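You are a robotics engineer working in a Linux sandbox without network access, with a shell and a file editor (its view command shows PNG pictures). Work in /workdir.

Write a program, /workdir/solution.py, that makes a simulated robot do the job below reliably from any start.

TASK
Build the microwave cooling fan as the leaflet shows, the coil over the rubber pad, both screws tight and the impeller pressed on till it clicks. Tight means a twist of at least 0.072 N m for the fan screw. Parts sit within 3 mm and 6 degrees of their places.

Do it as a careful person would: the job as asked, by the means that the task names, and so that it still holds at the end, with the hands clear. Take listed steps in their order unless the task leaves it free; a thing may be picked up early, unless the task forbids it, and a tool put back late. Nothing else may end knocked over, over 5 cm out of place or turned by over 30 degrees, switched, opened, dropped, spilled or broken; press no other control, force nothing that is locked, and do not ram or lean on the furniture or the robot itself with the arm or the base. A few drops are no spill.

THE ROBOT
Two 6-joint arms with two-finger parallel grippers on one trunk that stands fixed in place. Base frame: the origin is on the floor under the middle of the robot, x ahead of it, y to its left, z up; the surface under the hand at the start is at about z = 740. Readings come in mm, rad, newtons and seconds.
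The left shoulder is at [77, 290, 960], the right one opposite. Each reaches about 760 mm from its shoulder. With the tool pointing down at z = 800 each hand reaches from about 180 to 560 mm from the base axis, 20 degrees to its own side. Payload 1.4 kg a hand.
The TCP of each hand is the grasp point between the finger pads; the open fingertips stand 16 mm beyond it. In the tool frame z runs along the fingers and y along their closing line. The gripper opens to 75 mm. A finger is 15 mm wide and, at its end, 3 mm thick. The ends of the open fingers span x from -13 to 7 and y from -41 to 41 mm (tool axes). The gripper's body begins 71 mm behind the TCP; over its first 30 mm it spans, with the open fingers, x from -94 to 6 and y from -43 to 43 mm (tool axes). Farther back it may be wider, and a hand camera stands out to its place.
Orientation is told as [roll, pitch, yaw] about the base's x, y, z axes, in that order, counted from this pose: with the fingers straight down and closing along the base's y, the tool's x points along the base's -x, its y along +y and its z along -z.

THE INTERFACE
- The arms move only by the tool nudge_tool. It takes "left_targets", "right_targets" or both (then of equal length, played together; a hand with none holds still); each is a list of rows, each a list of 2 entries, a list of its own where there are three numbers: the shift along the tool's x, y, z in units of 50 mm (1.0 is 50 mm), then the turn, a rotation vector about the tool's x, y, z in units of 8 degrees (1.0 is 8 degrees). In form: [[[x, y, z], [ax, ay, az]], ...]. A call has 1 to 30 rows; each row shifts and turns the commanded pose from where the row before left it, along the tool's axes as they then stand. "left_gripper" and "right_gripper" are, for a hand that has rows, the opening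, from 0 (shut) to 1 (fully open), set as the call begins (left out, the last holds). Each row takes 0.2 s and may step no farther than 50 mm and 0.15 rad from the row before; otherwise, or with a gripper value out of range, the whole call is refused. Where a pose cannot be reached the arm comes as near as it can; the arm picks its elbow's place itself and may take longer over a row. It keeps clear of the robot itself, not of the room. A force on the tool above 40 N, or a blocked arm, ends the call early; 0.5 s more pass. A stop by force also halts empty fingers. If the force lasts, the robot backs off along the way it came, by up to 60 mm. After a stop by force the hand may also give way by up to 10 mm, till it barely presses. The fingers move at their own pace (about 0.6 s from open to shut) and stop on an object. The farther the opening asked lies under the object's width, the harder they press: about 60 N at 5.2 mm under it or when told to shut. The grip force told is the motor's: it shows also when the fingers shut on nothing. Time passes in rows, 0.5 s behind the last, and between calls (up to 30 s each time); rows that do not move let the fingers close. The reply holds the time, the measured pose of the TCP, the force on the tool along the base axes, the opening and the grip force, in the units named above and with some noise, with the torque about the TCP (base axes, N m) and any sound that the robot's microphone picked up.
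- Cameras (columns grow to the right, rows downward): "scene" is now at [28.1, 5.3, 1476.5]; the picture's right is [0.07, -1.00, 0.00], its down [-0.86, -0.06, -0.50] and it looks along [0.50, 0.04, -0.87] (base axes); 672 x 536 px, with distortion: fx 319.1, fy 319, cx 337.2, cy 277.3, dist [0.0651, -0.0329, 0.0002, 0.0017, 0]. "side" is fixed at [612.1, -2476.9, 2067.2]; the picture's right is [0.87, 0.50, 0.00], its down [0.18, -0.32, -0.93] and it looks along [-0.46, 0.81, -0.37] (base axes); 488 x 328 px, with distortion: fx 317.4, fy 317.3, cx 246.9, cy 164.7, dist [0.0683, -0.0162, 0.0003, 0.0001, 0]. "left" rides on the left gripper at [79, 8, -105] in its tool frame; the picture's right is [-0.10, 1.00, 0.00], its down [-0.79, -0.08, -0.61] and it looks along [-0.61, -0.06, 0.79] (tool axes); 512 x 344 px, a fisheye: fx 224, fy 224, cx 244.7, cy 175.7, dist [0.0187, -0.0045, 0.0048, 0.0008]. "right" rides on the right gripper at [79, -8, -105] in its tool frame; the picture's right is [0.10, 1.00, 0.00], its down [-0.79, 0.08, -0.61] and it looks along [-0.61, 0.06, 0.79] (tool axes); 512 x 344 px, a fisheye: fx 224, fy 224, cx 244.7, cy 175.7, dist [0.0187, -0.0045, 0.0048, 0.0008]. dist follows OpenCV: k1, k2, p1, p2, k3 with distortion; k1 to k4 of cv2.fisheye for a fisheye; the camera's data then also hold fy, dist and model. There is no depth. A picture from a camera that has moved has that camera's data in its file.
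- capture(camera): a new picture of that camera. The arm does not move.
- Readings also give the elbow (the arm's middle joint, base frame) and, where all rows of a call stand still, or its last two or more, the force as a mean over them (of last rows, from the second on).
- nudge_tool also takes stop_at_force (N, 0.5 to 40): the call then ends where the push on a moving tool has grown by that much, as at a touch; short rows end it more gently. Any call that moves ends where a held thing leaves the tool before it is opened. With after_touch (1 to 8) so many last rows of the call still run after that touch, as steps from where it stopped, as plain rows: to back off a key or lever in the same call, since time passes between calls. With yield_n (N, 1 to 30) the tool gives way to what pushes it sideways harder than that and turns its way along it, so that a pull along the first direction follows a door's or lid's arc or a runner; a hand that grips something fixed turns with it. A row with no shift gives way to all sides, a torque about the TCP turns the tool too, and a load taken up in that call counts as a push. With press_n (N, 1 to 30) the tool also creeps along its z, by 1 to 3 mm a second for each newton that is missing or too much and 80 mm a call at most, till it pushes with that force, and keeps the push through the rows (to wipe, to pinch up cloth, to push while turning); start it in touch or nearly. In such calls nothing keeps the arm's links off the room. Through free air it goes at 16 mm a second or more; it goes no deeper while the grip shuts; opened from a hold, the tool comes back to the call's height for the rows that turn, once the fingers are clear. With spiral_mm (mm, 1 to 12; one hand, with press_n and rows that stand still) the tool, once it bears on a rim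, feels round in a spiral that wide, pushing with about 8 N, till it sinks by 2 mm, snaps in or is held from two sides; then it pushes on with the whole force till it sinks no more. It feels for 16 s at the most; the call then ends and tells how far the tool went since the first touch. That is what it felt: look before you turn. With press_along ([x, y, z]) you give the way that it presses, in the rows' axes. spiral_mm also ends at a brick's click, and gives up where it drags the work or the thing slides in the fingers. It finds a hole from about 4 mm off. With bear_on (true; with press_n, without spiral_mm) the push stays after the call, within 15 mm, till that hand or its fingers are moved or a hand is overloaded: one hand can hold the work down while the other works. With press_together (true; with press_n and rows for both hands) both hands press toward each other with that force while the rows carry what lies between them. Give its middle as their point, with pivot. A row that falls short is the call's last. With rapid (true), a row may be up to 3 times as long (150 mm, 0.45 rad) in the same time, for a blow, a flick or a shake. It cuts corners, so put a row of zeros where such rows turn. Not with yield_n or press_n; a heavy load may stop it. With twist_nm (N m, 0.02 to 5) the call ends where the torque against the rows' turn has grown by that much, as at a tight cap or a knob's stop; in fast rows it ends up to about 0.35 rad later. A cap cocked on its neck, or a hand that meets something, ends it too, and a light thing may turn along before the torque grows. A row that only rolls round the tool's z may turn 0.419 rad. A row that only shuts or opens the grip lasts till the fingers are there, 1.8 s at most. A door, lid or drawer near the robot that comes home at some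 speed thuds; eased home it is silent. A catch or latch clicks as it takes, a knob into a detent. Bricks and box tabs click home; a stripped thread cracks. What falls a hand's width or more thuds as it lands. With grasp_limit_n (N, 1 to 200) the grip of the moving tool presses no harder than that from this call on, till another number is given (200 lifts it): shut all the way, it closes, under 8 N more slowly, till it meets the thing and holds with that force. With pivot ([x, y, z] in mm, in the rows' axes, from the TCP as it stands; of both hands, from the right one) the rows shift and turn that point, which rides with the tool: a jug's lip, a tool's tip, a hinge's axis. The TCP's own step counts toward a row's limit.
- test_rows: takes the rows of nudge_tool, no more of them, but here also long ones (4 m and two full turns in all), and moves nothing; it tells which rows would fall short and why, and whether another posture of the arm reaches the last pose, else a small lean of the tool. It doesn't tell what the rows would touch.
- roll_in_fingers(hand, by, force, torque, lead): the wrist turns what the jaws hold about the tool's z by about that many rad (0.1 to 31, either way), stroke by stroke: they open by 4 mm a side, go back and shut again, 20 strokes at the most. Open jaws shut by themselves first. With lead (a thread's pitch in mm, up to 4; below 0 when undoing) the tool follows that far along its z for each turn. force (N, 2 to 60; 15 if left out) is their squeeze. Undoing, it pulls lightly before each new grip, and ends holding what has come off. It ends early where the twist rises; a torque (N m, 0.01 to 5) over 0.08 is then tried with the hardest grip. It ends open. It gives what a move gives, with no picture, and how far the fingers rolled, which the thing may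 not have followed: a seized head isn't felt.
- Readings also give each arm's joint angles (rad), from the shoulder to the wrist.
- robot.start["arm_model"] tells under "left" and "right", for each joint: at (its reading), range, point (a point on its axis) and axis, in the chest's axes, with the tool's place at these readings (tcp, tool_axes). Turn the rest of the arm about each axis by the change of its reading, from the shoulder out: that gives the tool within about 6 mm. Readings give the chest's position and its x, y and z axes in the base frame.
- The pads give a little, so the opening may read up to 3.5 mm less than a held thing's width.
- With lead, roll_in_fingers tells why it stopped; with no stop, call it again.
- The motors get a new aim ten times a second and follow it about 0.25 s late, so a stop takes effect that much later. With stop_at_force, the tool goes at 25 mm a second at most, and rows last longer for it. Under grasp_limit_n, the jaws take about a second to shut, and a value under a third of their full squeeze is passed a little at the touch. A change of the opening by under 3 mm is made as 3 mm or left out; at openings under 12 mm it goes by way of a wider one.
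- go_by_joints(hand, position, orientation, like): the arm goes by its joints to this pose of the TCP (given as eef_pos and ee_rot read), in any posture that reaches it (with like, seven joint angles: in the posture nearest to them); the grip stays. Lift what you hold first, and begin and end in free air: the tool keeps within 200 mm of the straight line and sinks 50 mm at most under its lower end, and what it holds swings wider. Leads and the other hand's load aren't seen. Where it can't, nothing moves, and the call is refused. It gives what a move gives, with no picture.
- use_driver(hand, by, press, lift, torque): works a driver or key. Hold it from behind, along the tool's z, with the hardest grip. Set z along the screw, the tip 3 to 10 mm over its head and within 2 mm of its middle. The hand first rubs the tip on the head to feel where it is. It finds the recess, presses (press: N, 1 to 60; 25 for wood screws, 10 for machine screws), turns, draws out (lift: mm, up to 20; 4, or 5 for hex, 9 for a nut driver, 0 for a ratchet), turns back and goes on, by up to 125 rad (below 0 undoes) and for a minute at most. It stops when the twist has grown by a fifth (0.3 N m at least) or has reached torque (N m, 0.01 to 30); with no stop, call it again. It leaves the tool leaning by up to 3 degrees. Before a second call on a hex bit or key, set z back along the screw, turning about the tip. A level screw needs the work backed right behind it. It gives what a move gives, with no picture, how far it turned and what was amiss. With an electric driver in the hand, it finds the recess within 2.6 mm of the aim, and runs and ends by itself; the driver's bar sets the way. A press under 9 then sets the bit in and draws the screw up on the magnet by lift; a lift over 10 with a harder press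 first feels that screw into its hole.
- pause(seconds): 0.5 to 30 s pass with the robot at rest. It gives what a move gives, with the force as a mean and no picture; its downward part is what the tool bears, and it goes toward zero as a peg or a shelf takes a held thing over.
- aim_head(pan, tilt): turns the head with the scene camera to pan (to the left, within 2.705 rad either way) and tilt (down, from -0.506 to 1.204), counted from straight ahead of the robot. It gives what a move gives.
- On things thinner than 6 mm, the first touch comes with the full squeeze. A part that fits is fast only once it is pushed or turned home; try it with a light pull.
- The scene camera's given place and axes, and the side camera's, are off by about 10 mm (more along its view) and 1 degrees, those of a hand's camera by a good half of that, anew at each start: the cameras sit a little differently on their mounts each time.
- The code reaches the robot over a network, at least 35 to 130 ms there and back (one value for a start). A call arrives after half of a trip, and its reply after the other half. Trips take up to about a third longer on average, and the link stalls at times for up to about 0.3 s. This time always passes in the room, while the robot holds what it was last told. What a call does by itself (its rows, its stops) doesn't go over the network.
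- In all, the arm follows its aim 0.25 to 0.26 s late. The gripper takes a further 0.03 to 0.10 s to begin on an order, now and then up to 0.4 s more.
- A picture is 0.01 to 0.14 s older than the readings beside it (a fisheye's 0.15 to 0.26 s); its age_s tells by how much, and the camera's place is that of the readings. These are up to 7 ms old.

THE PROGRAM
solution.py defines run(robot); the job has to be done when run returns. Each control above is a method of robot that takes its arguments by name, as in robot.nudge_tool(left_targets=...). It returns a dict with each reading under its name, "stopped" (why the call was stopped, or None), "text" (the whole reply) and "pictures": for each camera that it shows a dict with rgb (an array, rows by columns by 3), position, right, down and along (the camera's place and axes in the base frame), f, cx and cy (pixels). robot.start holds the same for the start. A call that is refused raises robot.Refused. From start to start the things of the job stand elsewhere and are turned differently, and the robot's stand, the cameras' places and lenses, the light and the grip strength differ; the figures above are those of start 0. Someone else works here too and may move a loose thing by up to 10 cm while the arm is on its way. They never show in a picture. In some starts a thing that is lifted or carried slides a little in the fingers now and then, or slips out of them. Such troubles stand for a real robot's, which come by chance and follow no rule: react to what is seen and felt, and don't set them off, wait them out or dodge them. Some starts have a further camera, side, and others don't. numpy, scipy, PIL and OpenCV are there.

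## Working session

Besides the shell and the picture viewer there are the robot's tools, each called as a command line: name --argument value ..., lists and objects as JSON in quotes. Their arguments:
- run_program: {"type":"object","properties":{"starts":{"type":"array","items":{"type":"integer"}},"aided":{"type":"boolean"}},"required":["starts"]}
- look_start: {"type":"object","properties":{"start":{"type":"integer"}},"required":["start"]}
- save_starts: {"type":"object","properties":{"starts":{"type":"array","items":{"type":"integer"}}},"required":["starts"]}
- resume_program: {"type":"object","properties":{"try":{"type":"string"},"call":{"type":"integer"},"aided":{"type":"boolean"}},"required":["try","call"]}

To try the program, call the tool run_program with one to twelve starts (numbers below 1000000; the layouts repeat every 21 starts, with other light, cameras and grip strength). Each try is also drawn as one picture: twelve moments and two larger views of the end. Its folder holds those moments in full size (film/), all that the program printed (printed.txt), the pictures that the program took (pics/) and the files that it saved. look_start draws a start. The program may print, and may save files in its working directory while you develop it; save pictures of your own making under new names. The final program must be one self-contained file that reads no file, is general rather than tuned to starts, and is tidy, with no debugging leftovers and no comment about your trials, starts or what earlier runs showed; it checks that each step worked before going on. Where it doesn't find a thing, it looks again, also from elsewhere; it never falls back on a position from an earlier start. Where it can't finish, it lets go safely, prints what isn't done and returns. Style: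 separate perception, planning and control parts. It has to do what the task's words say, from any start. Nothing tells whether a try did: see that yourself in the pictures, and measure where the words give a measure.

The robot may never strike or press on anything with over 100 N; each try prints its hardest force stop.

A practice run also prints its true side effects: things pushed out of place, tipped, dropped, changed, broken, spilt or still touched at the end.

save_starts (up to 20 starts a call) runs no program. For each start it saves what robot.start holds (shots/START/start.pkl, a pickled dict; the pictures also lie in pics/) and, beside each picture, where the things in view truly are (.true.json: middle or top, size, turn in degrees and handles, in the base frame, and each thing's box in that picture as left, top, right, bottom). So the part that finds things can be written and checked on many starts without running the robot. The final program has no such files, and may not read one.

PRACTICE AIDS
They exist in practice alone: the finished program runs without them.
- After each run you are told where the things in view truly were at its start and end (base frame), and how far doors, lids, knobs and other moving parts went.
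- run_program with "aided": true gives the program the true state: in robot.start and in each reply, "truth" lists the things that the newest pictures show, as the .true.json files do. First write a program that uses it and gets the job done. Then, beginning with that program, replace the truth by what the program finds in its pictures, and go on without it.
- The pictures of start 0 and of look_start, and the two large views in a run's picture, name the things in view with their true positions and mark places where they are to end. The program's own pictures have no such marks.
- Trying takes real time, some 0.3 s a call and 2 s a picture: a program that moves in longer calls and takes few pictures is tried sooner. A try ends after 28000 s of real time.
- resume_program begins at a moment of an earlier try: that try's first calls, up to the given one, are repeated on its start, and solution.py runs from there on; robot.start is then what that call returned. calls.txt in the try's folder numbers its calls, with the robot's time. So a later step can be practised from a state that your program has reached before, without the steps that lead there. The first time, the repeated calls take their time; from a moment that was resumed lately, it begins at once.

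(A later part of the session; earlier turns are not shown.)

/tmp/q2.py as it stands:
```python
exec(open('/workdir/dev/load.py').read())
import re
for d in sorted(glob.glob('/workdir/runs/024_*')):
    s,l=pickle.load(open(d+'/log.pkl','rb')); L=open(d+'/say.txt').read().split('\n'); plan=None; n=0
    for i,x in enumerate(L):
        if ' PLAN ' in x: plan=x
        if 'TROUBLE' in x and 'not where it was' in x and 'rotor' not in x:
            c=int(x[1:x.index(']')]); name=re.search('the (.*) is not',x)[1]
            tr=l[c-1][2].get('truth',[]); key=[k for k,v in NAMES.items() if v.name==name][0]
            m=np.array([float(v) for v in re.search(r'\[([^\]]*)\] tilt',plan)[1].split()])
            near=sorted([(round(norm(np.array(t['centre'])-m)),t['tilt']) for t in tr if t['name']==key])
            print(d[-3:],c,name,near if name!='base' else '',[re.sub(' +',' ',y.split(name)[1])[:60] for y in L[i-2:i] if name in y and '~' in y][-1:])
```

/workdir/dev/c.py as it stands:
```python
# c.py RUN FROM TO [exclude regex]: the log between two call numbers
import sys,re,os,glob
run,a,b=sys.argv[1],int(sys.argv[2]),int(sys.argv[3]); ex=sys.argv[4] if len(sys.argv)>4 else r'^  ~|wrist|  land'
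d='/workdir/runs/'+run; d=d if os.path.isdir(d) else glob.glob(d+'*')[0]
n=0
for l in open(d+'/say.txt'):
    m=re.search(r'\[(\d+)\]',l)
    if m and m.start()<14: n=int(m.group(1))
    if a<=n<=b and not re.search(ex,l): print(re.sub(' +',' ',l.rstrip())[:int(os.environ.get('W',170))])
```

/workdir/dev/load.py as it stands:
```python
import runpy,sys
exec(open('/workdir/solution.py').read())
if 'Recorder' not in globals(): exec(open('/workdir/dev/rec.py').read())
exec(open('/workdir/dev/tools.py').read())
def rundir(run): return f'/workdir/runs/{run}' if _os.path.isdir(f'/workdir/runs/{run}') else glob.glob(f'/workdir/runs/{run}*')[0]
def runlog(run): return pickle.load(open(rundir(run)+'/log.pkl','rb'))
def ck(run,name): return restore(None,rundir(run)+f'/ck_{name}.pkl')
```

```bash
cd /workdir; cat dev/q2.py; python dev/q2.py 026_start251 left 850 900 | cut -c1-170
```

```text
exec(open('/workdir/dev/load.py').read())
run,side,a,b=sys.argv[1],sys.argv[2],int(sys.argv[3]),int(sys.argv[4])
st,log=runlog(run)
K=Kinematics(side,st)
def P(r): return pose(Rotation.from_euler('xyz',r[side+'_ee_rot']).as_matrix(),r[side+'_eef_pos'])@TOOL_DOWN
aim=P(st)
for i,(n,k,r) in enumerate(log):
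    rows=[]
    if n=='go_by_joints' and k['hand']==side: aim=pose(Rotation.from_euler('xyz',k['orientation']).as_matrix(),k['position'])@TOOL_DOWN
    if n=='nudge_tool' and side+'_targets' in k:
        for s,t in k[side+'_targets']:
            aim=aim@from_twist(np.r_[np.array(s)*50,np.array(t)*np.radians(8)]); rows.append(K.solve(aim))
        if r['stopped']: aim=P(r)
        if a<=i+1<=b:
            q=K.refine(K.own_angles(np.array(r[side+'_joint angles'])[K.REAL_JOINTS]),P(r))
            print(i+1,len(rows),'bend %.2f'%K.bend(q),'q',(q[1:4]*1e3).round(),'last',((rows[-1]-q)*1e3).round()[:4],'prev',((rows[max(-len(rows),-2)]-q)*1e3).round()[:4],'z',r[side+'_eef_pos'][2],'F',r[side+'_ft_force'],'|' if 'joints allow' in r['text'] else '', 'OOR' if 'out of reach' in r['text'] else '')
850 8 bend 0.51 q [1081.  746.  889.] last [-2. 43. -9. 25.] prev [-2. 43. -9. 25.] z 843.7 F [-2.9, 3.0, 4.7] | 
851 8 bend 0.50 q [1079.  737.  916.] last [-2. -4. -0. 10.] prev [-2. -4. -0. 10.] z 846.1 F [-3.2, 1.8, -0.7] | 
852 8 bend 0.49 q [1087.  728.  909.] last [-2. 39. 17.  7.] prev [-2. 39. 17.  7.] z 844.7 F [-6.0, 4.6, 3.3] | 
853 8 bend 0.49 q [1091.  726.  935.] last [ -2. -11.  19.  -7.] prev [ -2. -11.  19.  -7.] z 841.9 F [0.1, -0.6, 2.1] | 
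854 6 bend 0.48 q [1091.  724.  930.] last [ -3.  -4.   9. -18.] prev [-3. -4.  9. 11.] z 842.7 F [2.4, -1.9, 0.8] | 
855 6 bend 0.48 q [1091.  723.  925.] last [ -3.  -5.   8. -11.] prev [-3. -5.  8. 15.] z 843.1 F [3.5, -3.5, 1.3] | 
856 8 bend 0.49 q [1094.  727.  910.] last [-3. 44.  5. 12.] prev [-3. 44.  5. 12.] z 840.9 F [-7.5, 5.3, 4.3] | 
857 8 bend 0.48 q [1093.  725.  919.] last [-4. -7.  8. 15.] prev [-4. -7.  8. 15.] z 842.3 F [-1.3, 0.5, -0.7] | 
858 8 bend 0.49 q [1094.  730.  896.] last [-3. 46.  2. 25.] prev [-3. 46.  2. 25.] z 841.1 F [-2.5, 3.2, 5.5] | 
859 8 bend 0.48 q [1093.  723.  916.] last [-5. -3.  8. 18.] prev [-5. -3.  8. 18.] z 842.4 F [3.6, -2.9, 0.8] | 
860 8 bend 0.47 q [1105.  709.  911.] last [-6. 36. 21. 12.] prev [-6. 36. 21. 12.] z 840.8 F [-2.2, 2.3, 4.7] | 
861 8 bend 0.46 q [1103.  703.  941.] last [ -8. -12.  28.  -6.] prev [ -8. -12.  28.  -6.] z 842.1 F [8.1, -4.4, 4.0] | 
862 7 bend 0.47 q [1099.  712.  945.] last [-6.  5. -4. -8.] prev [-6.  5. -4. -8.] z 841.7 F [-3.0, 1.3, -0.3] | 
863 6 bend 0.45 q [1101.  693.  944.] last [ -4.   4.  13. -15.] prev [-4.  4. 13.  9.] z 846.2 F [3.9, -2.8, 1.2] | 
864 8 bend 0.46 q [1108.  698.  923.] last [-2. 43. 11. 16.] prev [-2. 43. 11. 16.] z 841.6 F [-9.1, 6.3, 1.8] | 
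865 8 bend 0.45 q [1111.  689.  934.] last [-2. -4. 20. 18.] prev [-2. -4. 20. 18.] z 842.4 F [1.5, -0.4, 1.8] | 
866 6 bend 0.45 q [1110.  691.  932.] last [-4.  0.  4.  6.] prev [-4.  0.  4. 27.] z 842.6 F [0.6, -0.2, 0.6] | 
867 8 bend 0.44 q [1120.  677.  929.] last [-4. 38. 15. 19.] prev [-4. 38. 15. 19.] z 841.1 F [-4.9, 3.8, 4.6] | 
868 8 bend 0.43 q [1121.  668.  965.] last [-5. -9. 25. -4.] prev [-5. -9. 25. -4.] z 842.1 F [5.7, -2.9, 3.0] | 
869 7 bend 0.44 q [1117.  676.  966.] last [-6.  5. -2. -5.] prev [-6.  5. -2. -5.] z 841.8 F [-5.3, 4.1, -0.7] | 
870 7 bend 0.44 q [1115.  675.  968.] last [-5.  8. -4. -5.] prev [-5.  8. -4. -5.] z 843.2 F [-6.4, 5.7, -1.3] | 
871 5 bend 0.42 q [1126.  663.  971.] last [-4. 41. 16.  6.] prev [-4. 41. 16.  6.] z 840.7 F [-0.8, 0.2, 4.0] | 
872 2 bend 0.43 q [1122.  667.  969.] last [-6. 11. -8. -3.] prev [-6. 28.  2.  3.] z 842.2 F [-3.5, 2.3, 0.0] | 
873 8 bend 0.43 q [1118.  673.  938.] last [ -4.  12. -10.  25.] prev [ -4.  12. -10.  25.] z 842.9 F [-7.0, 4.8, -0.3] | 
874 8 bend 0.41 q [1124.  654.  960.] last [-5.  6.  9. 16.] prev [-5.  6.  9. 16.] z 844.8 F [1.3, -1.0, 0.6] | 
875 6 bend 0.42 q [1124.  660.  954.] last [-5. -0.  1. 11.] prev [-5. -0.  1. 34.] z 842.9 F [4.8, -2.9, 1.6] | 
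876 8 bend 0.42 q [1122.  665.  941.] last [ -5.   1. -13.  34.] prev [ -5.   1. -13.  34.] z 843.3 F [-1.0, 0.3, 0.2] | 
877 8 bend 0.40 q [1124.  639.  967.] last [-4. -1. 13. 21.] prev [-4. -1. 13. 21.] z 849.0 F [2.9, -1.6, 0.9] | 
878 6 bend 0.41 q [1119.  651.  986.] last [-5.  2. -5. -6.] prev [-5.  2. -5. 20.] z 847.0 F [-5.5, 4.3, -1.0] | 
879 6 bend 0.40 q [1117.  644.  973.] last [-5.  7. -3. -2.] prev [-5.  7. -3. 24.] z 851.3 F [-7.7, 5.5, -1.5] | 
880 5 bend 0.40 q [1137.  644.  973.] last [-3. 47.  9. 10.] prev [-3. 47.  9. 10.] z 840.2 F [-5.7, 3.6, 4.0] | 
881 2 bend 0.40 q [1136.  638.  977.] last [-4.  6.  6. -8.] prev [-4. 27. 10. -1.] z 841.9 F [-2.3, 3.4, 0.8] | 
882 8 bend 0.40 q [1135.  641.  961.] last [-4. 10. -3. 23.] prev [-4. 10. -3. 23.] z 842.6 F [-0.2, 1.1, 1.5] | 
883 8 bend 0.39 q [1133.  634.  990.] last [-5. 11.  4.  7.] prev [-5. 11.  4.  7.] z 844.1 F [-4.9, 4.2, -0.9] | 
884 5 bend 0.39 q [1145.  627.  990.] last [-6. 44. 22.  7.] prev [-6. 44. 22.  7.] z 840.0 F [0.7, 0.7, 5.1] | 
885 2 bend 0.39 q [1140.  632.  988.] last [-6. 13.  1. -2.] prev [-6. 31.  9.  4.] z 841.4 F [-2.6, 3.4, 1.7] | 
886 8 bend 0.40 q [1137.  637.  969.] last [-4. 12.  2. 19.] prev [-4. 12.  2. 19.] z 842.1 F [-8.0, 7.2, 0.4] | 
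887 8 bend 0.38 q [1141.  623.  997.] last [-4.  8. 16.  3.] prev [-4.  8. 16.  3.] z 842.7 F [-3.3, 1.5, 0.4] | 
888 7 bend 0.38 q [1142.  625.  995.] last [-6.  3.  5. -2.] prev [-6.  3.  5. -2.] z 842.3 F [0.2, 1.9, -0.2] | 
889 8 bend 0.37 q [1147.  614.  981.] last [-3. -3. 14. 15.] prev [-3. -3. 14. 15.] z 843.3 F [0.7, 0.0, 0.1] | 
890 8 bend 0.37 q [1148.  606. 1000.] last [-3. -4. 21.  8.] prev [-3. -4. 21.  8.] z 844.3 F [3.1, -1.5, 0.2] | 
891 5 bend 0.37 q [1154.  609.  998.] last [-5. 50. 11. 10.] prev [-5. 50. 11. 10.] z 840.1 F [-0.7, 1.0, 5.7] | 
892 2 bend 0.36 q [1145.  597. 1000.] last [-5.  8. 19. -5.] prev [-5. 33. 21.  1.] z 848.5 F [-3.3, 3.1, 0.1] | 
893 8 bend 0.36 q [1140.  604. 1011.] last [-6.  7. -1.  9.] prev [-6.  7. -1.  9.] z 848.5 F [-4.8, 3.3, -0.1] | 
894 2 bend 0.34 q [1141.  582. 1024.] last [ -5.   0.  30. -18.] prev [ -5.   3.  26. -11.] z 854.0 F [-1.7, 2.0, 1.1] | 
895 1 bend 0.36 q [1145.  598. 1003.] last [-4. -4. 14.  3.] prev [-4. -4. 14.  3.] z 848.2 F [3.4, -2.2, 1.2] | 
897 8 bend 0.35 q [1143.  590. 1000.] last [-4.  4. 13. 14.] prev [-4.  4. 13. 14.] z 851.7 F [-0.1, 1.2, -0.4] | 
898 5 bend 0.35 q [1166.  586. 1005.] last [-5. 47. 19.  4.] prev [-5. 47. 19.  4.] z 840.3 F [0.6, -0.3, 5.8] | 
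899 2 bend 0.35 q [1162.  586. 1005.] last [-5.  6.  6. -5.] prev [-5. 29. 12. -1.] z 842.4 F [1.4, -0.1, 3.4] | 
900 8 bend 0.35 q [1158.  593.  990.] last [-5.  8.  1. 13.] prev [-5.  8.  1. 13.] z 843.0 F [-0.3, 1.5, 2.6] | 
```

```bash
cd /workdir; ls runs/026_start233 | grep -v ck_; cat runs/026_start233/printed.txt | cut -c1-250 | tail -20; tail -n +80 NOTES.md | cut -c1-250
```

```text
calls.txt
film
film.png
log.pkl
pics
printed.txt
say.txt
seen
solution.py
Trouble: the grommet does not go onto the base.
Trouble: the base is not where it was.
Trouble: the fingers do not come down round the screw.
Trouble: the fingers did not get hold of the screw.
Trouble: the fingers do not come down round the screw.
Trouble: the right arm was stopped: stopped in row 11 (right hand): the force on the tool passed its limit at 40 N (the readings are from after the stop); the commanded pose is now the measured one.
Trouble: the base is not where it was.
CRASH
```

View /workdir/runs/026_start233/film.png

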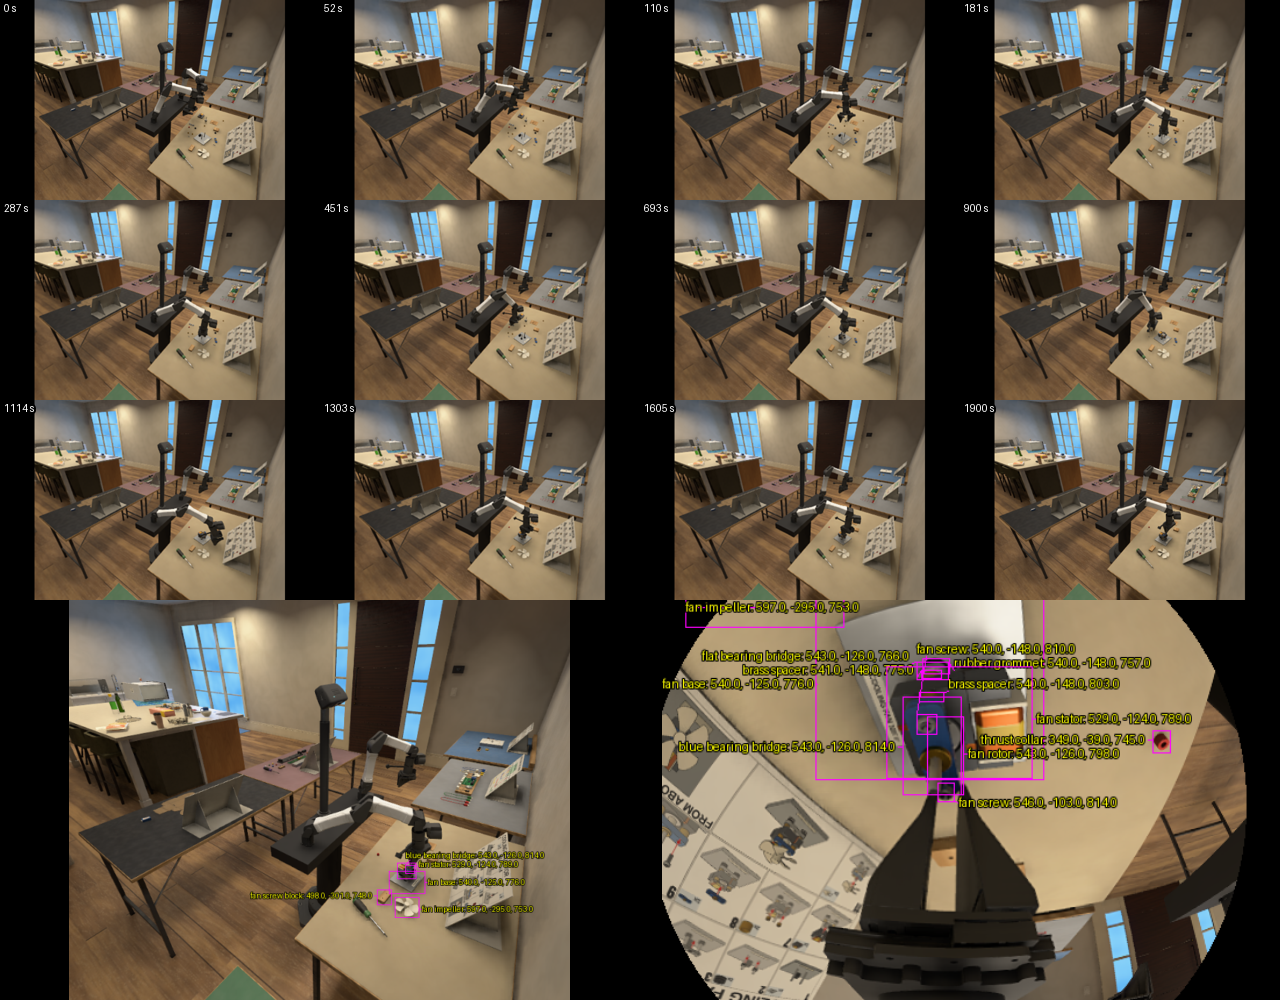

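```bash
cd /workdir; export W=150; python dev/c.py 026_start233 316 336 'wrist|  land'; echo; python dev/c.py 026_start257 412 425 'wrist|  land'; echo;  python dev/c.py 026_start249 463 470 'wrist|  land'; echo; python dev/c.py 026_start249 665 672 'wrist|  land';echo; python dev/c.py 026_start268 606 618 'wrist|  land'
```

```text
 [316] lifted 12.0 55.9 N
 ~ [318] held spacer q0.69 n43 d [-0.1 0.1 -1.3] [1 1 0] [ 0.05 0.08 16.01]
 ~ [318] base q0.75 n283 d [-0.6 1.7 -0.6] [-3 6 3]
 [318] look: off entry [-1.94 1.36 22.98] turn [-12. -7. -2.] open 12.0
 ~ [320] held spacer q0.68 n43 d [-0. -0. -0.1] [0 0 0] [ 0.02 0.06 15.9 ]
 ~ [320] base q0.78 n255 d [ 1.1 -0.5 -0. ] [-3 2 1]
 [320] look: off entry [-0.15 1.59 3.18] turn [ 2. -1. 0.] open 12.0
 [324] trim miss 0.54 probe 0.0 dip depth 13.6 [-0.87 1.21]
 ~ [325] held spacer q0.51 n43 d [-0. -0. 0.] [0 0 0] [ 0.02 0.05 15.91]
 ~ [325] base q0.41 n267 d [ 2.8 -0.9 -2.3] [ 0 -9 7]
[325] TROUBLE the base is not where it was
 truth: base [528.0, -120.0, 776.0] 75.0 0 spacer(-23 -3 35 y-34 t0) grommet(15 -14 17 y-71 t0) spacer(22 -2 63 y104 t1) bridge(-0 -3 26 y-180 t0)
 ~ [334] base q0.76 n288 d [-2.1 -0.4 0.8] [ 0 -1 0]

 [413] contact above -0.4
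 ~ [413] resight screw q0.60 n0 d [-0.6 -0.6 0. ] [ 0 0 -45]
 [413] in hand error [ 0.17 -0.82 0.17]
 [414] closed 7.6 60.0 N [10.86 -0. 25.2 ]
 [415] lifted 7.6 60.0 N (z30 y-48 t80)
 ~ [416] settled screw q0.52 n0 d [-0.2 -1. -1. ] [-3 -6 39] lean [-0.04 -0. -0. ]
 ~ [419] held screw q0.40 n47 d [-0.1 0. -0.1] [0 0 0] [11. -0.23 26.5 ]
 ~ [419] base q0.78 n27 d [-1.2 -2.3 0.7] [-2 -2 6]
[419] TROUBLE the base is not where it was
 truth: base [362.0, -56.0, 776.0] 51.0 0 grommet(23 -2 17 y-166 t0) spacer(23 -3 35 y-121 t0) spacer(23 -3 63 y-158 t0) bridge(0 -2 26 y0 t0) rotor(0

 ~ [463] resight stator q0.58 n285 d [ 0.6 -0.3 0. ] [-15 -11 4] colour 0.26
 [463] in hand error [-1.26 0.31 2.47]
 [464] closed 58.8 53.3 N [-13.09 -0. 19.95]
 [465] lifted 58.8 53.0 N
 ~ [468] held stator q0.57 n247 d [-0. -0.1 -0.9] [ -2 -27 -4] [-13.12 -0.12 19.03]
 ~ [468] base q0.96 n21 d [ 0.9 -4.6 -0.2] [-2 0 -9]
[468] TROUBLE the base is not where it was
 truth: base [545.0, 25.0, 776.0] -179.0 0 grommet(23 -3 17 y135 t0) grommet(-22 -3 17 y127 t0) spacer(-22 -3 35 y-15 t0) spacer(23 -3 35 y-156 t0) br

 [665] contact above 1.5
 ~ [665] resight screw q0.55 n0 d [0.4 1. 0. ] [ 0 0 45]
 [665] in hand error [-0.67 1.1 0.03]
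 [666] closed 7.7 53.1 N [10.05 -0. 25.02]
 [667] lifted 7.7 52.6 N (z34 y3 t79)
 ~ [668] settled screw q0.60 n0 d [ 1. 1. -1.1] [ -5 -6 -39] lean [ 0.04 -0. 0. ]
 ~ [670] held screw q0.67 n43 d [-0.1 0. -0.1] [0 1 0] [10.45 0.28 26.58]
 ~ [670] base q0.73 n23 d [-2.2 -0.4 -1.1] [0 5 2]
[670] TROUBLE the base is not where it was
 truth: base [545.0, 25.0, 776.0] -179.0 0 grommet(23 -3 17 y135 t0) spacer(-23 -3 63 y91 t0) spacer(23 -3 63 y113 t0) spacer(23 -3 35 y-156 t0) bridg

 >> [606] nudge_tool left hand out of reach, approached as far as the arm can: row 2 (row 2: the arm can't take that pose from this posture; short by 
 >> [607] nudge_tool left hand out of reach, approached as far as the arm can: row 3 (row 3: joint 6 at its end (1 is at the shoulder); short by 2.0 m
 >> [608] nudge_tool left hand out of reach, approached as far as the arm can: row 1 (row 1: joint 6 at its end (1 is at the shoulder); short by 5.0 m
 >> [609] nudge_tool left hand out of reach, approached as far as the arm can: row 1 (row 1: joint 6 at its end (1 is at the shoulder); short by 9.0 m
 down [610] 45.7 -> 96.6
 SLIP [611]
 ~ [614] base q0.00 n0 d [-6. -6. 0.] [0 0 0]
[614] TROUBLE the base is not where it was
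 truth: base [511.0, 17.0, 776.0] 161.0 0 spacer(23 -3 63 y21 t0) grommet(23 -3 17 y-141 t0) spacer(22 -3 35 y-141 t0) bridge(1 -3 26 y0 t0) rotor(0 -
```

```bash
cd /workdir; cat src/45_bench.py
```

```text
# ======================================================================
# Perception: what stands where
# ======================================================================

class Bench:
    """What is known of the bench: the base with what is built on it, the loose parts and all else."""

    SEARCH_ORDER = (STATOR, IMPELLER, BLUE_BRIDGE, ROTOR, FLAT_BRIDGE, COLLAR, SPACER, GROMMET, SCREW)
    LANDMARKS = (BLUE_BRIDGE, FLAT_BRIDGE, COLLAR, SPACER, GROMMET)
    LEAST_SCORE, GOOD_FIT = 0.1, 0.58

    def __init__(self):
        self.base = None
        self.built = []
        self.loose = []
        self.vacated = []
        self.clutter = np.zeros(BENCH.size, np.float32)
        self.bare = np.zeros(BENCH.size, bool)

    @property
    def assembly(self):
        return [self.base] + [Thing(thing.part, self.base.frame @ thing.frame) for thing in self.built]

    @property
    def things(self):
        return self.assembly + self.loose

    @property
    def top(self):
        """How high the assembly stands over the table."""
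        return max(apply(thing.frame, thing.part.shape.points)[:, 2].max() for thing in self.assembly) - TABLE_Z

    def relief(self, without=None, lenient=False):
        """What the hands must clear. Lenient: whatever unknown lies close round the thing left out is taken as low."""
        clutter = self.clutter.copy()
        if lenient:
            clutter[(norm(BENCH.centres() - without.middle[:2]) < without.radius + 25) & (clutter < TABLE_Z + 33)] = 0
        return Relief([thing for thing in self.things if thing is not without], clutter, without)

    def foreseen(self, part):
        """The bench as it will be when the last part of this kind is due."""
        due = max(index for index, slot in enumerate(LEAFLET) if slot.part is part)
        later = copy.copy(self)
        later.built = [Thing(slot.part, slot.frame) for slot in LEAFLET[:due]]
        later.loose = [thing for thing in self.loose if any(slot.part is thing.part for slot in LEAFLET[due:])]
        return later

    def entry(self, slot):
        """Where a part's origin meets its guide as that truly stands, in the base's frame."""
        point = apply(slot.frame, (slot.entry - slot.seat) * UP)
        for thing, its_slot in zip(self.built, LEAFLET):
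            if thing.part is slot.guide:
                return apply(thing.frame @ inverse(its_slot.frame), point)
        return point

    def missing(self, part):
        """How many parts of this kind are neither built in nor known on the bench."""
        return sum(slot.part is part for slot in LEAFLET) - sum(thing.part is part for thing in self.things)

    def sight(self, picture, thing, held=None):
        """A thing in a picture, with the hand and whatever else may hide it."""
        camera = picture.camera
        screens = [(Hand.shape(round(picture.opening)), picture.tool)]
        way = thing.middle - camera[:3, 3]
        for other in self.things + [held] * (held is not None):
            offset = other.middle - camera[:3, 3]
            aside = norm(offset - way * np.clip(offset @ way / (way @ way), 0, 1))
            if aside < thing.radius + other.radius and (other.part is not thing.part or norm(offset - way) > 8):
                screens.append((other.part.shape, other.frame))
        return Sight(picture, thing.part.shape, camera, screens)

    def best_sights(self, pictures, thing, count):
        """The sights that show most of a thing, and from nearest."""
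        distances = [norm(picture.camera[:3, 3] - thing.middle) for picture in pictures]
        sights = [(self.sight(picture, thing), d) for picture, d in zip(pictures, distances) if d < 560]
        shown = np.array([len(sight.edges(thing.frame)[0]) for sight, _ in sights])
        merits = shown / np.array([d for _, d in sights]) ** 2
        return [sights[i][0] for i in np.argsort(-merits)[:count] if shown[i] > max(0.5 * shown.max(), 12)]

    def scout_base(self, sight):
        """Fits the base to one picture, however far off the arm's calibration may be."""
        near = Chart.around(self.base.middle, 145)
        frame = search(BASE, BASE.rest, [sight.picture], [sight.picture.clear], near, 1, np.arange(0, np.pi, 0.1))[0][1]
        way = unit(frame[:3, 3] - sight.camera[:3, 3])
        steps = np.vstack([lattice(2.5, 8, 8, 0) + depth * way for depth in (-20, 0, 20)])
        return max((locate([sight], frame @ turn(2, flip), steps, spread(10, 0.06), turn(2, [-0.05, 0, 0.05]),
                           (6, 5, 4, 3, 2, 2, 1.5, 1.5)) for flip in (0, np.pi)), key=lambda fit: fit.quality)

    def base_sightings(self, fits):
        """Those fits of the base, each with its sight, that are good and agree with its heading."""
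        return [Sighting(sight.picture, self.base, inverse(sight.camera) @ fit.frame, 1.5 * fit.covariance) for sight, fit in fits
                if fit.quality > self.GOOD_FIT and abs(wrap(heading(fit.frame) - heading(self.base.frame))) < 0.5]

    def find_base(self, pictures):
        """Finds the base wherever it stands. Returns its sightings, by which the arms may be calibrated."""
        rough = search(BASE, BASE.rest, pictures, [p.clear for p in pictures], BENCH, 1, np.arange(0, np.pi, 0.3))[0][1]
        former, self.base = self.base, Thing(BASE, rough)
        fits = [(sight, self.scout_base(sight)) for sight in self.best_sights(pictures, self.base, 14)]
        best = max((fit for _, fit in fits if fit.quality > self.GOOD_FIT), key=lambda fit: fit.quality * np.sqrt(fit.count), default=None)
        if best is None:
            self.base = former
            raise Failed("the fan's base is not to be seen")
        self.base.frame = planar(*best.frame[:2, 3], heading(best.frame))
        return self.base_sightings(fits)

    def refine(self, pictures, reach):
        """Calibrates the arms by the base and by the small flat parts, each sought this far from its place."""
        fits = []
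        for sight in self.best_sights(pictures, self.base, 24):
            fit = locate([sight], self.base.frame, lattice(2, reach, reach, 0), spread(8, 0.04), reaches=(5, 4, 3, 2, 1.5, 1.5))
            fits.append((sight, fit if fit.quality > self.GOOD_FIT or self.loose else self.scout_base(sight)))
        sightings = self.base_sightings(fits)
        for thing in [thing for thing in self.loose if thing.part in self.LANDMARKS]:
            for sight in self.best_sights(pictures, thing, 7):
                fit = locate([sight], thing.frame, lattice(1.5, 5, 5, 0), spread((4, 4, 0.1), (1e-3, 1e-3, 0.05)))
                way = inverse(fit.frame) @ sight.camera[:, 3]
                covariance = spread(0.003 * norm(way), 1.0)
                covariance[:3, :3] += 0.01 * np.outer(way[:3], way[:3])
                if fit.quality > 0.5:
                    sightings.append(Sighting(sight.picture, thing, inverse(sight.camera) @ fit.frame, covariance))
        if sightings:
            calibrate(sightings)

    def find(self, part, pictures, chart=BENCH, rests=None, ignored=()):
        """Adds those of the missing parts of a kind that the pictures show."""
        masks = [picture.beside([*self.things, *ignored]) for picture in pictures]
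        rated = []
        for rest in rests or [part.rest]:
            for score, frame in search(part, rest, pictures, masks, chart, self.missing(part) + 5):
                thing = Thing(part, frame)
                sights = self.best_sights(pictures, thing, 4) if score > self.LEAST_SCORE else []
                if sights:
                    quality = self.settle(thing, sights)
                    misled = sum(gone.part is part and norm(gone.middle - thing.middle) < 15 for gone in self.vacated)
                    rated.append((0.5 * score + quality - 0.02 * misled, thing))
                    DBG.append((part.name,score,quality,thing)) #DBG
        for merit, thing in sorted(rated, key=lambda pair: -pair[0]):
            if merit > 0.58 and self.missing(part) and all(norm(thing.middle - other.middle) > 9 for other in self.things):
                self.loose.append(thing)

    @staticmethod
    def settle(thing, sights):
        """Fits a thing that lies on the table to its sights. Returns how well they show it, each by itself."""
        if thing.part is SCREW:
            shines = sorted(locate_screw([sight], thing, 5)[1] for sight in sights)
            thing.frame = locate_screw(sights, thing, 6)[0]
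            return 0.38 + 0.02 * min(shines[-2:][0] + 5, 0)
        tilt, swing = 0.12 if thing.part is STATOR else 1e-3, 4 / thing.radius * (thing.part.period > 0)
        turns = thing.swung(np.unique(np.array([-0.7, 0, 0.7]) * swing))
        doubt = spread((3, 3, 0.5 + 30 * tilt), (tilt, tilt, swing + 1e-3), thing.upright)
        steps = lattice(2, 8, 8, 4) + 2 * UP if thing.part is STATOR else lattice(1.5, 5, 5, 0)
        thing.frame = locate(sights, thing.frame, steps, doubt, turns, (4, 3, 3, 2, 2, 1.5)).frame
        return np.mean([fit_pose([sight], thing.frame, spread(1.5, 1e-3), (3, 2, 1.5)).quality for sight in sights])

    def survey(self, pictures):
        """Finds the missing parts, and maps what else stands about."""
        for part in self.SEARCH_ORDER:
            if self.missing(part):
                self.find(part, pictures)
        self.clutter, self.bare = map_clutter(pictures, self.things)

    def remove(self, thing):
        """Notes that a loose thing is no longer where it was."""
        self.loose.remove(thing)
        self.vacated.append(Thing(thing.part, thing.frame))
        self.bare |= norm(BENCH.centres() - thing.middle[:2]) < thing.radius + 6

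    def resight(self, thing, picture, reach):
        """A loose thing's pose by a close picture, sought this far from where it was; or None if it is not there."""
        sight, large = self.sight(picture, thing), thing.radius > 20
        if thing.part is SCREW:
            frame, shine = locate_screw([sight], thing, reach, HEADINGS if reach > 5 else np.arange(-2, 3) * 0.15)
            seen('resight screw', sight, Fit(frame,0,shine/60,0), thing.frame) #DBG
            return frame if shine > 9 else None
        tilt = 0.05 if thing.part is STATOR else 0.012 if large else 1e-3
        swing = 0.1 * (thing.part.period > 0)
        doubt = spread((4, 4, 3 if large else 0.5), (tilt, tilt, swing + 1e-3), thing.upright)
        turns = thing.swung(np.unique(swing * lattice(0.5, reach / 8 + 0.5)))
        fit = locate([sight], thing.frame, lattice(1 + (reach > 12), reach, reach, 0), doubt, turns)
        seen('resight '+thing.part.name, sight, fit, thing.frame, 'colour %.2f'%colour_shown(sight, Thing(thing.part, fit.frame))) #DBG
        likeness = 0.2 if thing.part is FLAT_BRIDGE else colour_shown(sight, Thing(thing.part, fit.frame))
        if fit.quality < max(0.36 if large else 0.28, 0.57 - 0.6 * likeness):
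            return None
        point = thing.part.grips[0].point
        sunk = (apply(thing.frame, point) - apply(fit.frame, point))[2]
        return along_ray(fit.frame, picture.camera[:3, 3], sunk * (thing.part is not STATOR), point)

    def follow(self, thing, picture, reaches=(4,)):
        """Betters a loose thing's pose, seeking it ever farther. Returns whether it is there."""
        for reach in reaches:
            frame = self.resight(thing, picture, reach)
            if frame is not None:
                thing.frame = frame
                return True
        return False

    def sight_base(self, picture, held=None):
        """The base's pose as this picture shows it, with the arm's error at that posture; or None."""
        sight = self.sight(picture, self.base, held)
        fit = locate([sight], self.base.frame, lattice(1.5, 6, 6, 0), spread(4, 0.02), reaches=(5, 4, 3, 2, 2, 1.5, 1.5))
        seen('base', sight, fit, self.base.frame) #DBG
        if fit.quality < 0.42 or fit.count < 40:
            return None
        self.base.frame = planar(*fit.frame[:2, 3], heading(fit.frame))
        return fit.frame

    def sight_built(self, picture, base, thing, held=None):
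        """Follows a built part within its play. Returns how much of the part's colour shows."""
        frame = base @ thing.frame
        sight = self.sight(picture, Thing(thing.part, frame), held)
        play = spread((0.3, 0.3, 0.1), (1e-3, 1e-3, 1e-3 + 0.02 * thing.part.keyed))
        fit = fit_pose([sight], frame, play, (3, 2, 2, 1.5, 1.5))
        colour = colour_shown(sight, Thing(thing.part, fit.frame))
        seen('built '+thing.part.name, sight, fit, frame, 'colour %.2f'%colour) #DBG
        if fit.quality > 0.5:
            thing.frame = inverse(base) @ fit.frame
        return colour

    def shows_last_built(self, picture):
        """Whether a picture shows the colour of the part last put in; None if it does not show the base."""
        base = self.sight_base(picture)
        return None if base is None else bool(self.sight_built(picture, base, self.built[-1]) > 0.05)


def colour_shown(sight, thing):
    """How much of a thing's visible skin has one of its colours."""
    picture, shape = sight.picture, thing.part.shape
    points = shape.skin[::1 + len(shape.skin) // 1500]
    points = points[~shape.hides(apply(inverse(thing.frame), sight.camera[:3, 3]), points, -1.1)]
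    pixels = picture.project(apply(inverse(sight.camera) @ thing.frame, points))
    columns, rows = np.rint(pixels[picture.inside(pixels)]).astype(int).T
    shares = np.maximum.reduce([picture.share(patch.colour) for patch in thing.part.patches])[rows, columns]
    clear = picture.clear[rows, columns]
    return (shares * clear / 255).sum() / (clear.sum() + 5)


@dataclass(eq=False)
class Load:
    """A part in a hand, with its pose in the tool's frame and the pose from which it was taken up."""

    part: Part
    grip: Grip
    in_hand: np.ndarray
    origin: np.ndarray

    @property
    def least_opening(self):
        """An opening under which the pads cannot be holding the part."""
        return max(1.8, 0.7 * self.grip.width - 4)

    def at(self, tool):
        return Thing(self.part, tool @ self.in_hand)

    @property
    def points(self):
        skin = self.part.shape.skin
        return apply(self.in_hand, skin[::1 + len(skin) // 400])

    def resight(self, picture):
        """Follows the part where it has slid or swung between the pads. Its distance is not taken from the picture."""
        camera, down = picture.arm.calibration.mount, unit(-picture.tool[2, :3] * (1, 0, 1))
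        sight = Sight(picture, self.part.shape, camera, [(Hand.shape(round(picture.opening, 1)), np.eye(4))])
        pivot = pose(self.in_hand[:3, :3].T @ np.c_[np.cross((0, 1, 0), down), (0, 1, 0), down], self.grip.point)
        swing = 0.008 if self.part.shape.ball[1] < 11 else 0.04
        doubt = spread((0.4, 0.2, 1.2), (0.008, swing, 0.008), pivot)
        ray = np.r_[unit(apply(inverse(self.in_hand), camera[:3, 3]) - self.grip.point), 0, 0, 0]
        loose = doubt + 4 * np.outer(ray, ray)
        swings = pivot @ turn(1, np.arange(-2, 3) * 1.7 * swing) @ inverse(pivot)
        fit = fit_pose([sight], self.in_hand, loose, (3, 2, 2, 1.5, 1.5))
        overhang = (-(self.points - apply(self.in_hand, self.grip.point)) @ down).max()
        slid = locate([sight], self.in_hand, np.arange(-2, overhang + 6)[:, None] * down, loose, swings)
        best = slid if slid.quality > max(fit.quality + 0.15, 0.5) else fit
        twist, weights = to_twist(inverse(self.in_hand) @ best.frame), np.linalg.solve(doubt, ray)
        before = self.in_hand #DBG
        self.in_hand = self.in_hand @ from_twist(twist - ray * (weights @ twist) / (weights @ ray))
        seen('held '+self.part.name, sight, replace(best,frame=self.in_hand), before, 'slid' if best is slid else '', self.in_hand[:3,3]) #DBG

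    def tip_is_hidden(self, picture):
        """Whether the blue bridge shows in the place of a held screw's tip, which is then in the hole."""
        points = apply(inverse(picture.arm.calibration.mount) @ self.in_hand, np.arange(1.0, 3.6, 0.5)[:, None] * UP)
        columns, rows = np.rint(picture.project(points)).astype(int).T
        say('    tip blue', picture.share(BLUE)[rows, columns]) #DBG
        return picture.share(BLUE)[rows, columns].mean() > 80

    def settle_screw(self, picture):
        """Finds how a screw has skewed as the pads took its head. The bare table must lie behind it."""
        tool, head = picture.tool, shift(*self.grip.point)
        across = unit(np.cross((0, 1, 0), self.in_hand[:3, 2]))
        axes = head @ pose(self.in_hand[:3, :3].T @ np.c_[across, np.cross(self.in_hand[:3, 2], across), self.in_hand[:3, 2]])
        leans, slides = lattice(0.04, 0.33, 0), lattice(0.4, 1.3, 0.5, 2.1)
        frames = [tool @ self.in_hand @ axes @ from_twist(np.r_[0, 0, 0, lean, 0]) @ inverse(axes) for lean in leans]
        penalties = (norm(leans / 0.15) ** 2)[:, None] + norm(slides / (0.8, 0.4, 1.2)) ** 2
        sight = Sight(picture, SCREW.shape, picture.camera)
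        frame, shine = locate_steel([sight], frames, slides @ (tool @ self.in_hand @ axes)[:3, :3].T, 0.3 * penalties)
        seen('settled screw', sight, Fit(frame,0,shine/60,0), tool @ self.in_hand, 'lean', rotation_vector((inverse(tool@self.in_hand@axes)@frame@axes)[:3,:3])) #DBG
        self.in_hand = inverse(tool) @ frame
```

```bash
cd /workdir; cat src/80_handle.py src/70_scout.py
```

```text
# ======================================================================
# Control: handling the parts
# ======================================================================

SOFT_SQUEEZE = 10.0
GAP = 5.0


def hover(crew, grasp):
    """Brings the fingers over a thing. Returns whether it lies as planned for."""
    arm, thing, planned = grasp.arm, grasp.thing, grasp.thing.frame
    crew.approach(arm, raised(arm.calibration, grasp.tool, PICK_HOVER), grasp.opening)
    if not crew.bench.follow(thing, arm.photograph(), (9, 24)):
        raise Gone(thing)
    change = to_twist(inverse(planned) @ thing.frame)
    return norm(change[3:]) < 0.2 and norm(change[:3]) < 13


def drag(grasp, goal):
    """Sets the shut fingers down behind a thing, and pulls it along the table to the goal."""
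    arm, thing, tip = grasp.arm, grasp.thing, Hand.TIP * UP
    pull = (goal - thing.frame)[:3, 3] * (1, 1, 0)
    arm.land(arm.hover_for(grasp.tool, 14), tolerance=5)
    arm.dip(tip, apply(grasp.tool, tip)[2], 6.0)
    arm.ease()
    arm.glide(moved(arm.tool, pull), speed=40, free=False)
    thing.frame = moved(thing.frame, 0.9 * pull)
    arm.ease()
    arm.rise(PICK_HOVER)


def pick(bench, grasp):
    """Takes up the thing under the fingers."""
    arm, thing = grasp.arm, grasp.thing
    for attempt in range(3):
        in_hand = close_in(bench, grasp)
        error = apply(in_hand, grasp.grip.point) - apply(grasp.in_hand, grasp.grip.point)
        say('   ', now(), 'in hand error', error) #DBG
        if norm(error * (1, 0.6, 0.6)) < 2.0 + 0.8 * attempt:
            break
        arm.rise(16)
    else:
        raise Failed(f"the fingers do not come down round the {thing.part.name}")
    arm.grip(0, grasp_limit_n=SOFT_SQUEEZE if thing.part.soft else 200)
    load = Load(thing.part, grasp.grip, grasp.grip.squared(in_hand), thing.frame)
    say('   ', now(), 'closed %.1f %.1f N'%(arm.opening, arm.squeeze), load.in_hand[:3,3]) #DBG
    if not load.least_opening < arm.opening < grasp.grip.width + 1.5 + 12 * bool(grasp.askew):
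        raise Failed(f"the fingers did not get hold of the {thing.part.name}")
    bench.remove(thing)
    arm.take(load)
    arm.rise(PICK_HOVER - 6)
    say('   ', now(), 'lifted %.1f %.1f N'%(arm.opening, arm.squeeze), screws(arm.robot, 752)) #DBG
    if thing.part is SCREW:
        load.settle_screw(arm.photograph())


def close_in(bench, grasp):
    """Brings the open fingers down round a thing. Returns its pose in the tool's frame."""
    arm, thing = grasp.arm, grasp.thing
    arm.land(arm.hover_for(grasp.tool, GAP * grasp.on_table))
    bench.follow(thing, arm.photograph())
    if arm.trim(grasp.tool, Hand.PAD, 1.0, level=not grasp.on_table) > 4 or not grasp.on_table:
        return inverse(arm.tool) @ thing.frame
    arm.dip(Hand.PAD, apply(grasp.tool, Hand.PAD)[2], 9.0)
    picture = arm.photograph()
    above = arm.lowest - Hand.lowest(grasp.tool, arm.opening)
    say('   ', now(), 'contact above %.1f'%above) #DBG
    if abs(above) < 6:
        lesson = np.clip(0.65 * above, -2, 2)
        thing.frame = moved(along_ray(thing.frame, picture.camera[:3, 3], above), -lesson * UP)
        arm.calibration.lower(lesson)
    bench.follow(thing, picture)
    return inverse(arm.tool) @ thing.frame


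def set_down(crew, arm, frame):
    """Puts the load on the table in this pose."""
    load = arm.load
    crew.approach(arm, moved(frame @ inverse(load.in_hand), PLACE_HOVER * UP))
    load.resight(arm.photograph())
    arm.glide(moved(frame @ inverse(load.in_hand), 1.0 * UP), speed=60, press=6.0)
    thing = load.at(arm.tool)
    thing.frame = moved(frame, (thing.frame - frame)[:3, 3] * (1, 1, 0))
    arm.ease()
    arm.release(arm.opening + 18)
    crew.bench.loose.append(thing)
    arm.rise(PICK_HOVER)


class Fitting:
    """Brings the load of an arm onto its guide, and down to its seat."""

    PRESS = 13.0
    # A picture tells distance poorly, so later tries aim this far beyond the guide or short of it.
    PROBES = (0.0, 0.0, 1.3, -1.3, 2.4, -2.4, 0.0)

    def __init__(self, crew, arm, slot, goal):
        self.crew, self.bench, self.arm, self.slot, self.load = crew, crew.bench, arm, slot, arm.load
        self.base = self.bench.base.frame
        self.turned = (inverse(self.base) @ goal)[:3, :3]
        # Depths under the guide's top: down to the first the part may still rest on it, from the second it is surely in.
        self.resting, self.sunk = {SCREW: (2.0, 6.0), IMPELLER: (2.2, 2.2)}.get(slot.part, (4.5, 4.5))

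    def tool_for(self, point):
        """The hand's pose that has the part's origin at this point of the base's frame."""
        return self.base @ pose(self.turned, point) @ inverse(self.load.in_hand)

    @property
    def place(self):
        """Where the part's origin is in the base's frame."""
        return (inverse(self.base) @ self.arm.tool @ self.load.in_hand)[:3, 3]

    @property
    def depth(self):
        return self.slot.entry - self.place[2]

    @property
    def aside(self):
        """How far the part is off its guide's axis."""
        return (self.place - self.bench.entry(self.slot)) * (1, 1, 0)

    def look(self):
        picture = self.arm.photograph()
        self.load.resight(picture)
        held = self.load.at(picture.tool)
        self.base = self.bench.sight_base(picture, held)
        if self.base is None:
            raise Gone(self.bench.base)
        for thing in self.bench.built:
            if thing.part is self.slot.guide:
                self.bench.sight_built(picture, self.base, thing, held)
        say('   ', now(), 'look: off entry', self.place-self.bench.entry(self.slot), 'turn', (rotation_vector((inverse(self.base)@held.frame)[:3,:3]@self.turned.T)*1e3).round(), 'open %.1f'%self.arm.opening, screws(self.arm.robot)) #DBG
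        return picture

    def line_of_sight(self, picture):
        """From the camera to the part, in the base's frame."""
        return unit(self.place - apply(inverse(self.base), picture.camera[:3, 3]))

    def come_over(self):
        """Brings the part over the assembly."""
        self.crew.approach(self.arm, self.tool_for(self.bench.entry(self.slot) * (1, 1, 0) + (self.bench.top + PLACE_HOVER) * UP))
        self.look()

    def touch_down(self, probe):
        """Lowers the part onto its guide as exactly as may be, and rubs it about if it does not sink."""
        arm, entry = self.arm, self.bench.entry(self.slot)
        over = [self.tool_for(entry * (1, 1, 0) + (self.place[2] - 10) * UP)] * bool(self.depth < -32)
        arm.land(*over, arm.hover_for(self.tool_for(entry), GAP), speed=60)
        beyond = unit(self.line_of_sight(self.look()) * (1, 1, 0))
        goal, origin = self.tool_for(self.bench.entry(self.slot) + probe * beyond), self.load.in_hand[:3, 3]
        miss = arm.trim(goal, origin, 0.35, span=POST_X * self.slot.part.keyed)
        arm.dip(origin, apply(goal, origin)[2], self.PRESS)
        say('   ', now(), 'trim miss %.2f probe %.1f dip depth %.1f'%(miss, probe, self.depth), self.aside[:2]) #DBG
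        if self.depth < self.sunk:
            arm.rub()
            say('   ', now(), 'rub depth %.1f'%self.depth, self.aside[:2]) #DBG
        if self.resting < self.depth < self.sunk:
            arm.dip(origin, apply(arm.tool, origin)[2], self.PRESS)
            arm.rub()
            say('   ', now(), 'rub again depth %.1f'%self.depth, self.aside[:2]) #DBG

    def learn_from_touch(self, picture):
        """The part rests on its guide, so an error in height tells that it is nearer or farther than thought."""
        steepness = self.line_of_sight(picture)[2] ** 2
        rise = self.depth * steepness / (steepness + 0.12)
        self.load.in_hand = inverse(self.arm.tool) @ along_ray(self.load.at(self.arm.tool).frame, picture.camera[:3, 3], rise)

    def engage(self):
        """Feels for the guide, again and again till the part sinks onto it."""
        slot = self.slot
        for probe in self.PROBES:
            self.touch_down(probe)
            picture = self.look()
            if self.depth > self.sunk and slot.part is SCREW and not self.load.tip_is_hidden(picture):
                raise Failed("the screw has passed beside its hole")
            if self.depth > self.sunk and norm(self.aside) < 5.5 and (slot.part is not IMPELLER or self.press_home()):
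                return
            if abs(self.depth) < self.resting:
                self.learn_from_touch(picture)
            elif self.depth > 0 and self.sunk > 4.7:
                self.sunk -= 0.6
            self.arm.rise(13 + max(self.depth, 0))
        raise Failed(f"the {slot.part.name} does not go onto the {slot.guide.name}")

    def press_home(self):
        """Pushes ever harder while the part stays on its guide. Returns whether it has clicked."""
        arm, start = self.arm, self.aside
        arm.heard = ""
        with contextlib.suppress(Stopped):
            for force in (10, 17, 21, 24, 27, 30):
                arm.push(force)
                say('   ', now(), 'push', force, self.place-self.slot.frame[:3,3], (rotation_vector((inverse(self.base)@self.load.at(arm.tool).frame)[:3,:3]@self.turned.T)*1e3).round(), arm.reply[arm.side+'_ft_force']) #DBG
                if arm.has_heard_click or norm(self.aside - start) > 7 or self.place[2] < self.slot.seat - 12:
                    break
        arm.ease(5)
        return arm.has_heard_click

    def seat(self):
        """Slides the part down its guide, shaking it free where it sticks. Returns whether it is home or will drop there."""
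        arm, slot = self.arm, self.slot
        if slot.part in (SCREW, IMPELLER):
            return True
        arm.glide(self.tool_for(slot.frame[:3, 3] + self.aside - np.clip(self.aside, -1, 1) + UP), speed=50, press=7.0)
        for attempt in range(4):
            say('   ', now(), 'seat', self.place-slot.frame[:3,3], arm.reply[arm.side+'_ft_force']) #DBG
            if self.place[2] < slot.seat + (1.0 if slot.part is BLUE_BRIDGE else 4.0):
                return True
            arm.rub(3.0 + attempt)
            arm.push(6.0 if slot.part is BLUE_BRIDGE else 6.0 + 3 * attempt)
        arm.ease()
        self.look()
        return self.place[2] < slot.seat + (10.0 if slot.part in (GROMMET, SPACER, COLLAR) else 3.5)

    def let_go(self):
        arm = self.arm
        self.look() #DBG
        arm.ease()
        self.bench.built.append(Thing(self.slot.part, self.slot.frame @ pose(self.turned if self.slot.part is IMPELLER else None)))
        arm.release(self.load.grip.width + RELEASE_ROOM)
        arm.rise(max(TABLE_Z + self.bench.top + 12 - arm.lowest, 25))

    def run(self):
        self.come_over()
        self.engage()
        if not self.seat():
            raise Failed(f"the {self.slot.part.name} does not go home")
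        self.let_go()
        self.crew.confirm_last_built([self.arm.photograph()])


# ======================================================================
# Control: moving about and looking round
# ======================================================================

class Crew:
    """The two arms at the bench. One works while the other waits at its side."""

    # Poses of the left hand (x, y, yaw, pitch), high and near the robot; the right hand's are mirrored.
    WAITING = (255, 470, 0.5, 0.0)
    FIRST_VIEWS = ((300, 400, 0, -0.55), (320, 270, -0.5, -0.35), (290, 240, 0, 0.1), (330, 110, 0, -0.55),
                   (300, 40, -0.9, 0), (275, 300, 0, -0.1), WAITING)
    HEIGHT = 950.0

    def __init__(self, robot):
        self.arms = [Arm(robot, side) for side in SIDES]
        self.bench = Bench()
        self.pictures = []
        self.working = None

    def posture(self, arm, x, y, yaw, pitch):
        side = np.sign(arm.kinematics.root[1])
        return arm.calibration.joints(tool_pose((x, side * y, self.HEIGHT), side * yaw, pitch))[0]

    def travel(self, arm, joints, opening=None):
        """Brings an arm to a posture, over all that stands on the bench."""
        if self.working not in (None, arm):
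            self.withdraw()
        self.working = arm
        arm.resynchronise()
        widest = max(opening or 0, arm.opening)
        arm.follow(plan_transit(arm.calibration, self.bench.relief(), arm.joints, joints, widest, arm.load), opening=opening)

    def approach(self, arm, tool, opening=None):
        joints, margin = arm.calibration.joints(tool)
        if margin < 0.01:
            raise Failed(f"the {arm.side} arm does not reach there")
        self.travel(arm, joints, opening)

    def withdraw(self):
        if self.working:
            self.travel(self.working, self.posture(self.working, *self.WAITING))
            self.working = None

    def view(self, arm, target, distance, earlier=()):
        """A picture of a place, in a list; the list is empty if this arm cannot look there."""
        postures = np.array([picture.joints for picture in earlier if picture.arm is arm])
        joints = plan_view(arm, target, self.bench.relief(), distance, postures)
        if joints is None:
            return []
        self.travel(arm, joints, None if arm.load else Hand.FULL_OPENING)
        return [arm.photograph()]

    def views(self, target, distances):
        """Pictures of a place from several sides, by the working arm unless it is loaded or does not reach."""
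        pictures = []
        for arm in sorted(self.arms, key=lambda arm: (arm.load is not None, arm is not self.working)):
            for distance in distances[len(pictures):]:
                pictures += self.view(arm, target, distance, pictures)
        return pictures

    def wake(self):
        """Brings both arms to their sides, and finds how their cameras sit."""
        for arm in self.arms:
            arm.resynchronise()
            arm.follow(joint_line(arm.joints, self.posture(arm, *self.WAITING)), opening=Hand.FULL_OPENING)
            wide = arm.photograph()
            arm.grip(35)
            arm.calibration.find_mount([wide, arm.photograph()])

    def glance(self):
        """Finds the base and the leaflet from near the robot, before any hand goes out over the bench."""
        for arm in self.arms:
            pictures = []
            for view in self.FIRST_VIEWS:
                arm.follow(joint_line(arm.joints, self.posture(arm, *view)), opening=Hand.FULL_OPENING)
                pictures.append(arm.photograph())
            arm.calibration.find_tint(pictures)
            self.pictures += pictures
        calibrate(self.bench.find_base(self.pictures))
        self.bench.refine(self.pictures, 16)
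        self.bench.clutter, self.bench.bare = map_clutter(self.pictures, self.bench.things)
        self.bench.clutter[self.bench.clutter > TABLE_Z + 25] += 55

    def tour(self):
        """Looks at the base from many postures, which calibrates the arms, and over the whole bench."""
        for arm in self.arms:
            pictures = []
            for distance in (290, 330, 270, 310):
                pictures += self.view(arm, self.bench.base.middle, distance, pictures)
            self.pictures += pictures
            self.bench.refine(self.pictures, 8)
            for _ in range(3):
                self.pictures += self.view(arm, least_seen(arm, self.bench, self.pictures), 290)
        self.bench.refine(self.pictures, 8)
        self.bench.survey(self.pictures)
        self.bench.refine(self.pictures, 2)
        self.bench.clutter, self.bench.bare = map_clutter(self.pictures, self.bench.things)

    def seek(self, part, near=None):
        """Looks for a missing part: round a place, then in the first pictures, then afresh all over the bench."""
        bench, wanted = self.bench, self.bench.missing(part)
        if near is not None:
            bench.find(part, self.views(np.r_[near[:2], TABLE_Z], (280, 250)), Chart.around(near, 140))
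        if bench.missing(part) == wanted:
            bench.find(part, self.pictures, ignored=bench.vacated)
        if bench.missing(part) == wanted:
            pictures = []
            for arm in sorted(self.arms, key=lambda arm: arm is not self.working):
                for _ in range(5):
                    pictures += self.view(arm, least_seen(arm, bench, pictures), 270)
            bench.find(part, pictures)

    def seek_base(self):
        """Makes sure of the base's place, and looks for it anew if it has been moved."""
        pictures = self.views(self.bench.base.middle, (300, 330, 280))
        if all(self.bench.sight_base(picture) is None for picture in pictures):
            self.bench.find_base(pictures)

    def confirm_last_built(self, pictures):
        """Makes sure that the part last put in is there, looking from other sides where it does not show."""
        bench = self.bench
        shown = [bench.shows_last_built(picture) for picture in pictures]
        if not any(shown):
            shown += [bench.shows_last_built(picture) for picture in self.views(bench.assembly[-1].middle, (230, 260))]
        if not any(shown) and shown.count(False) > 1:
            raise Failed(f"the {bench.built.pop().part.name} is not in its place")
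```

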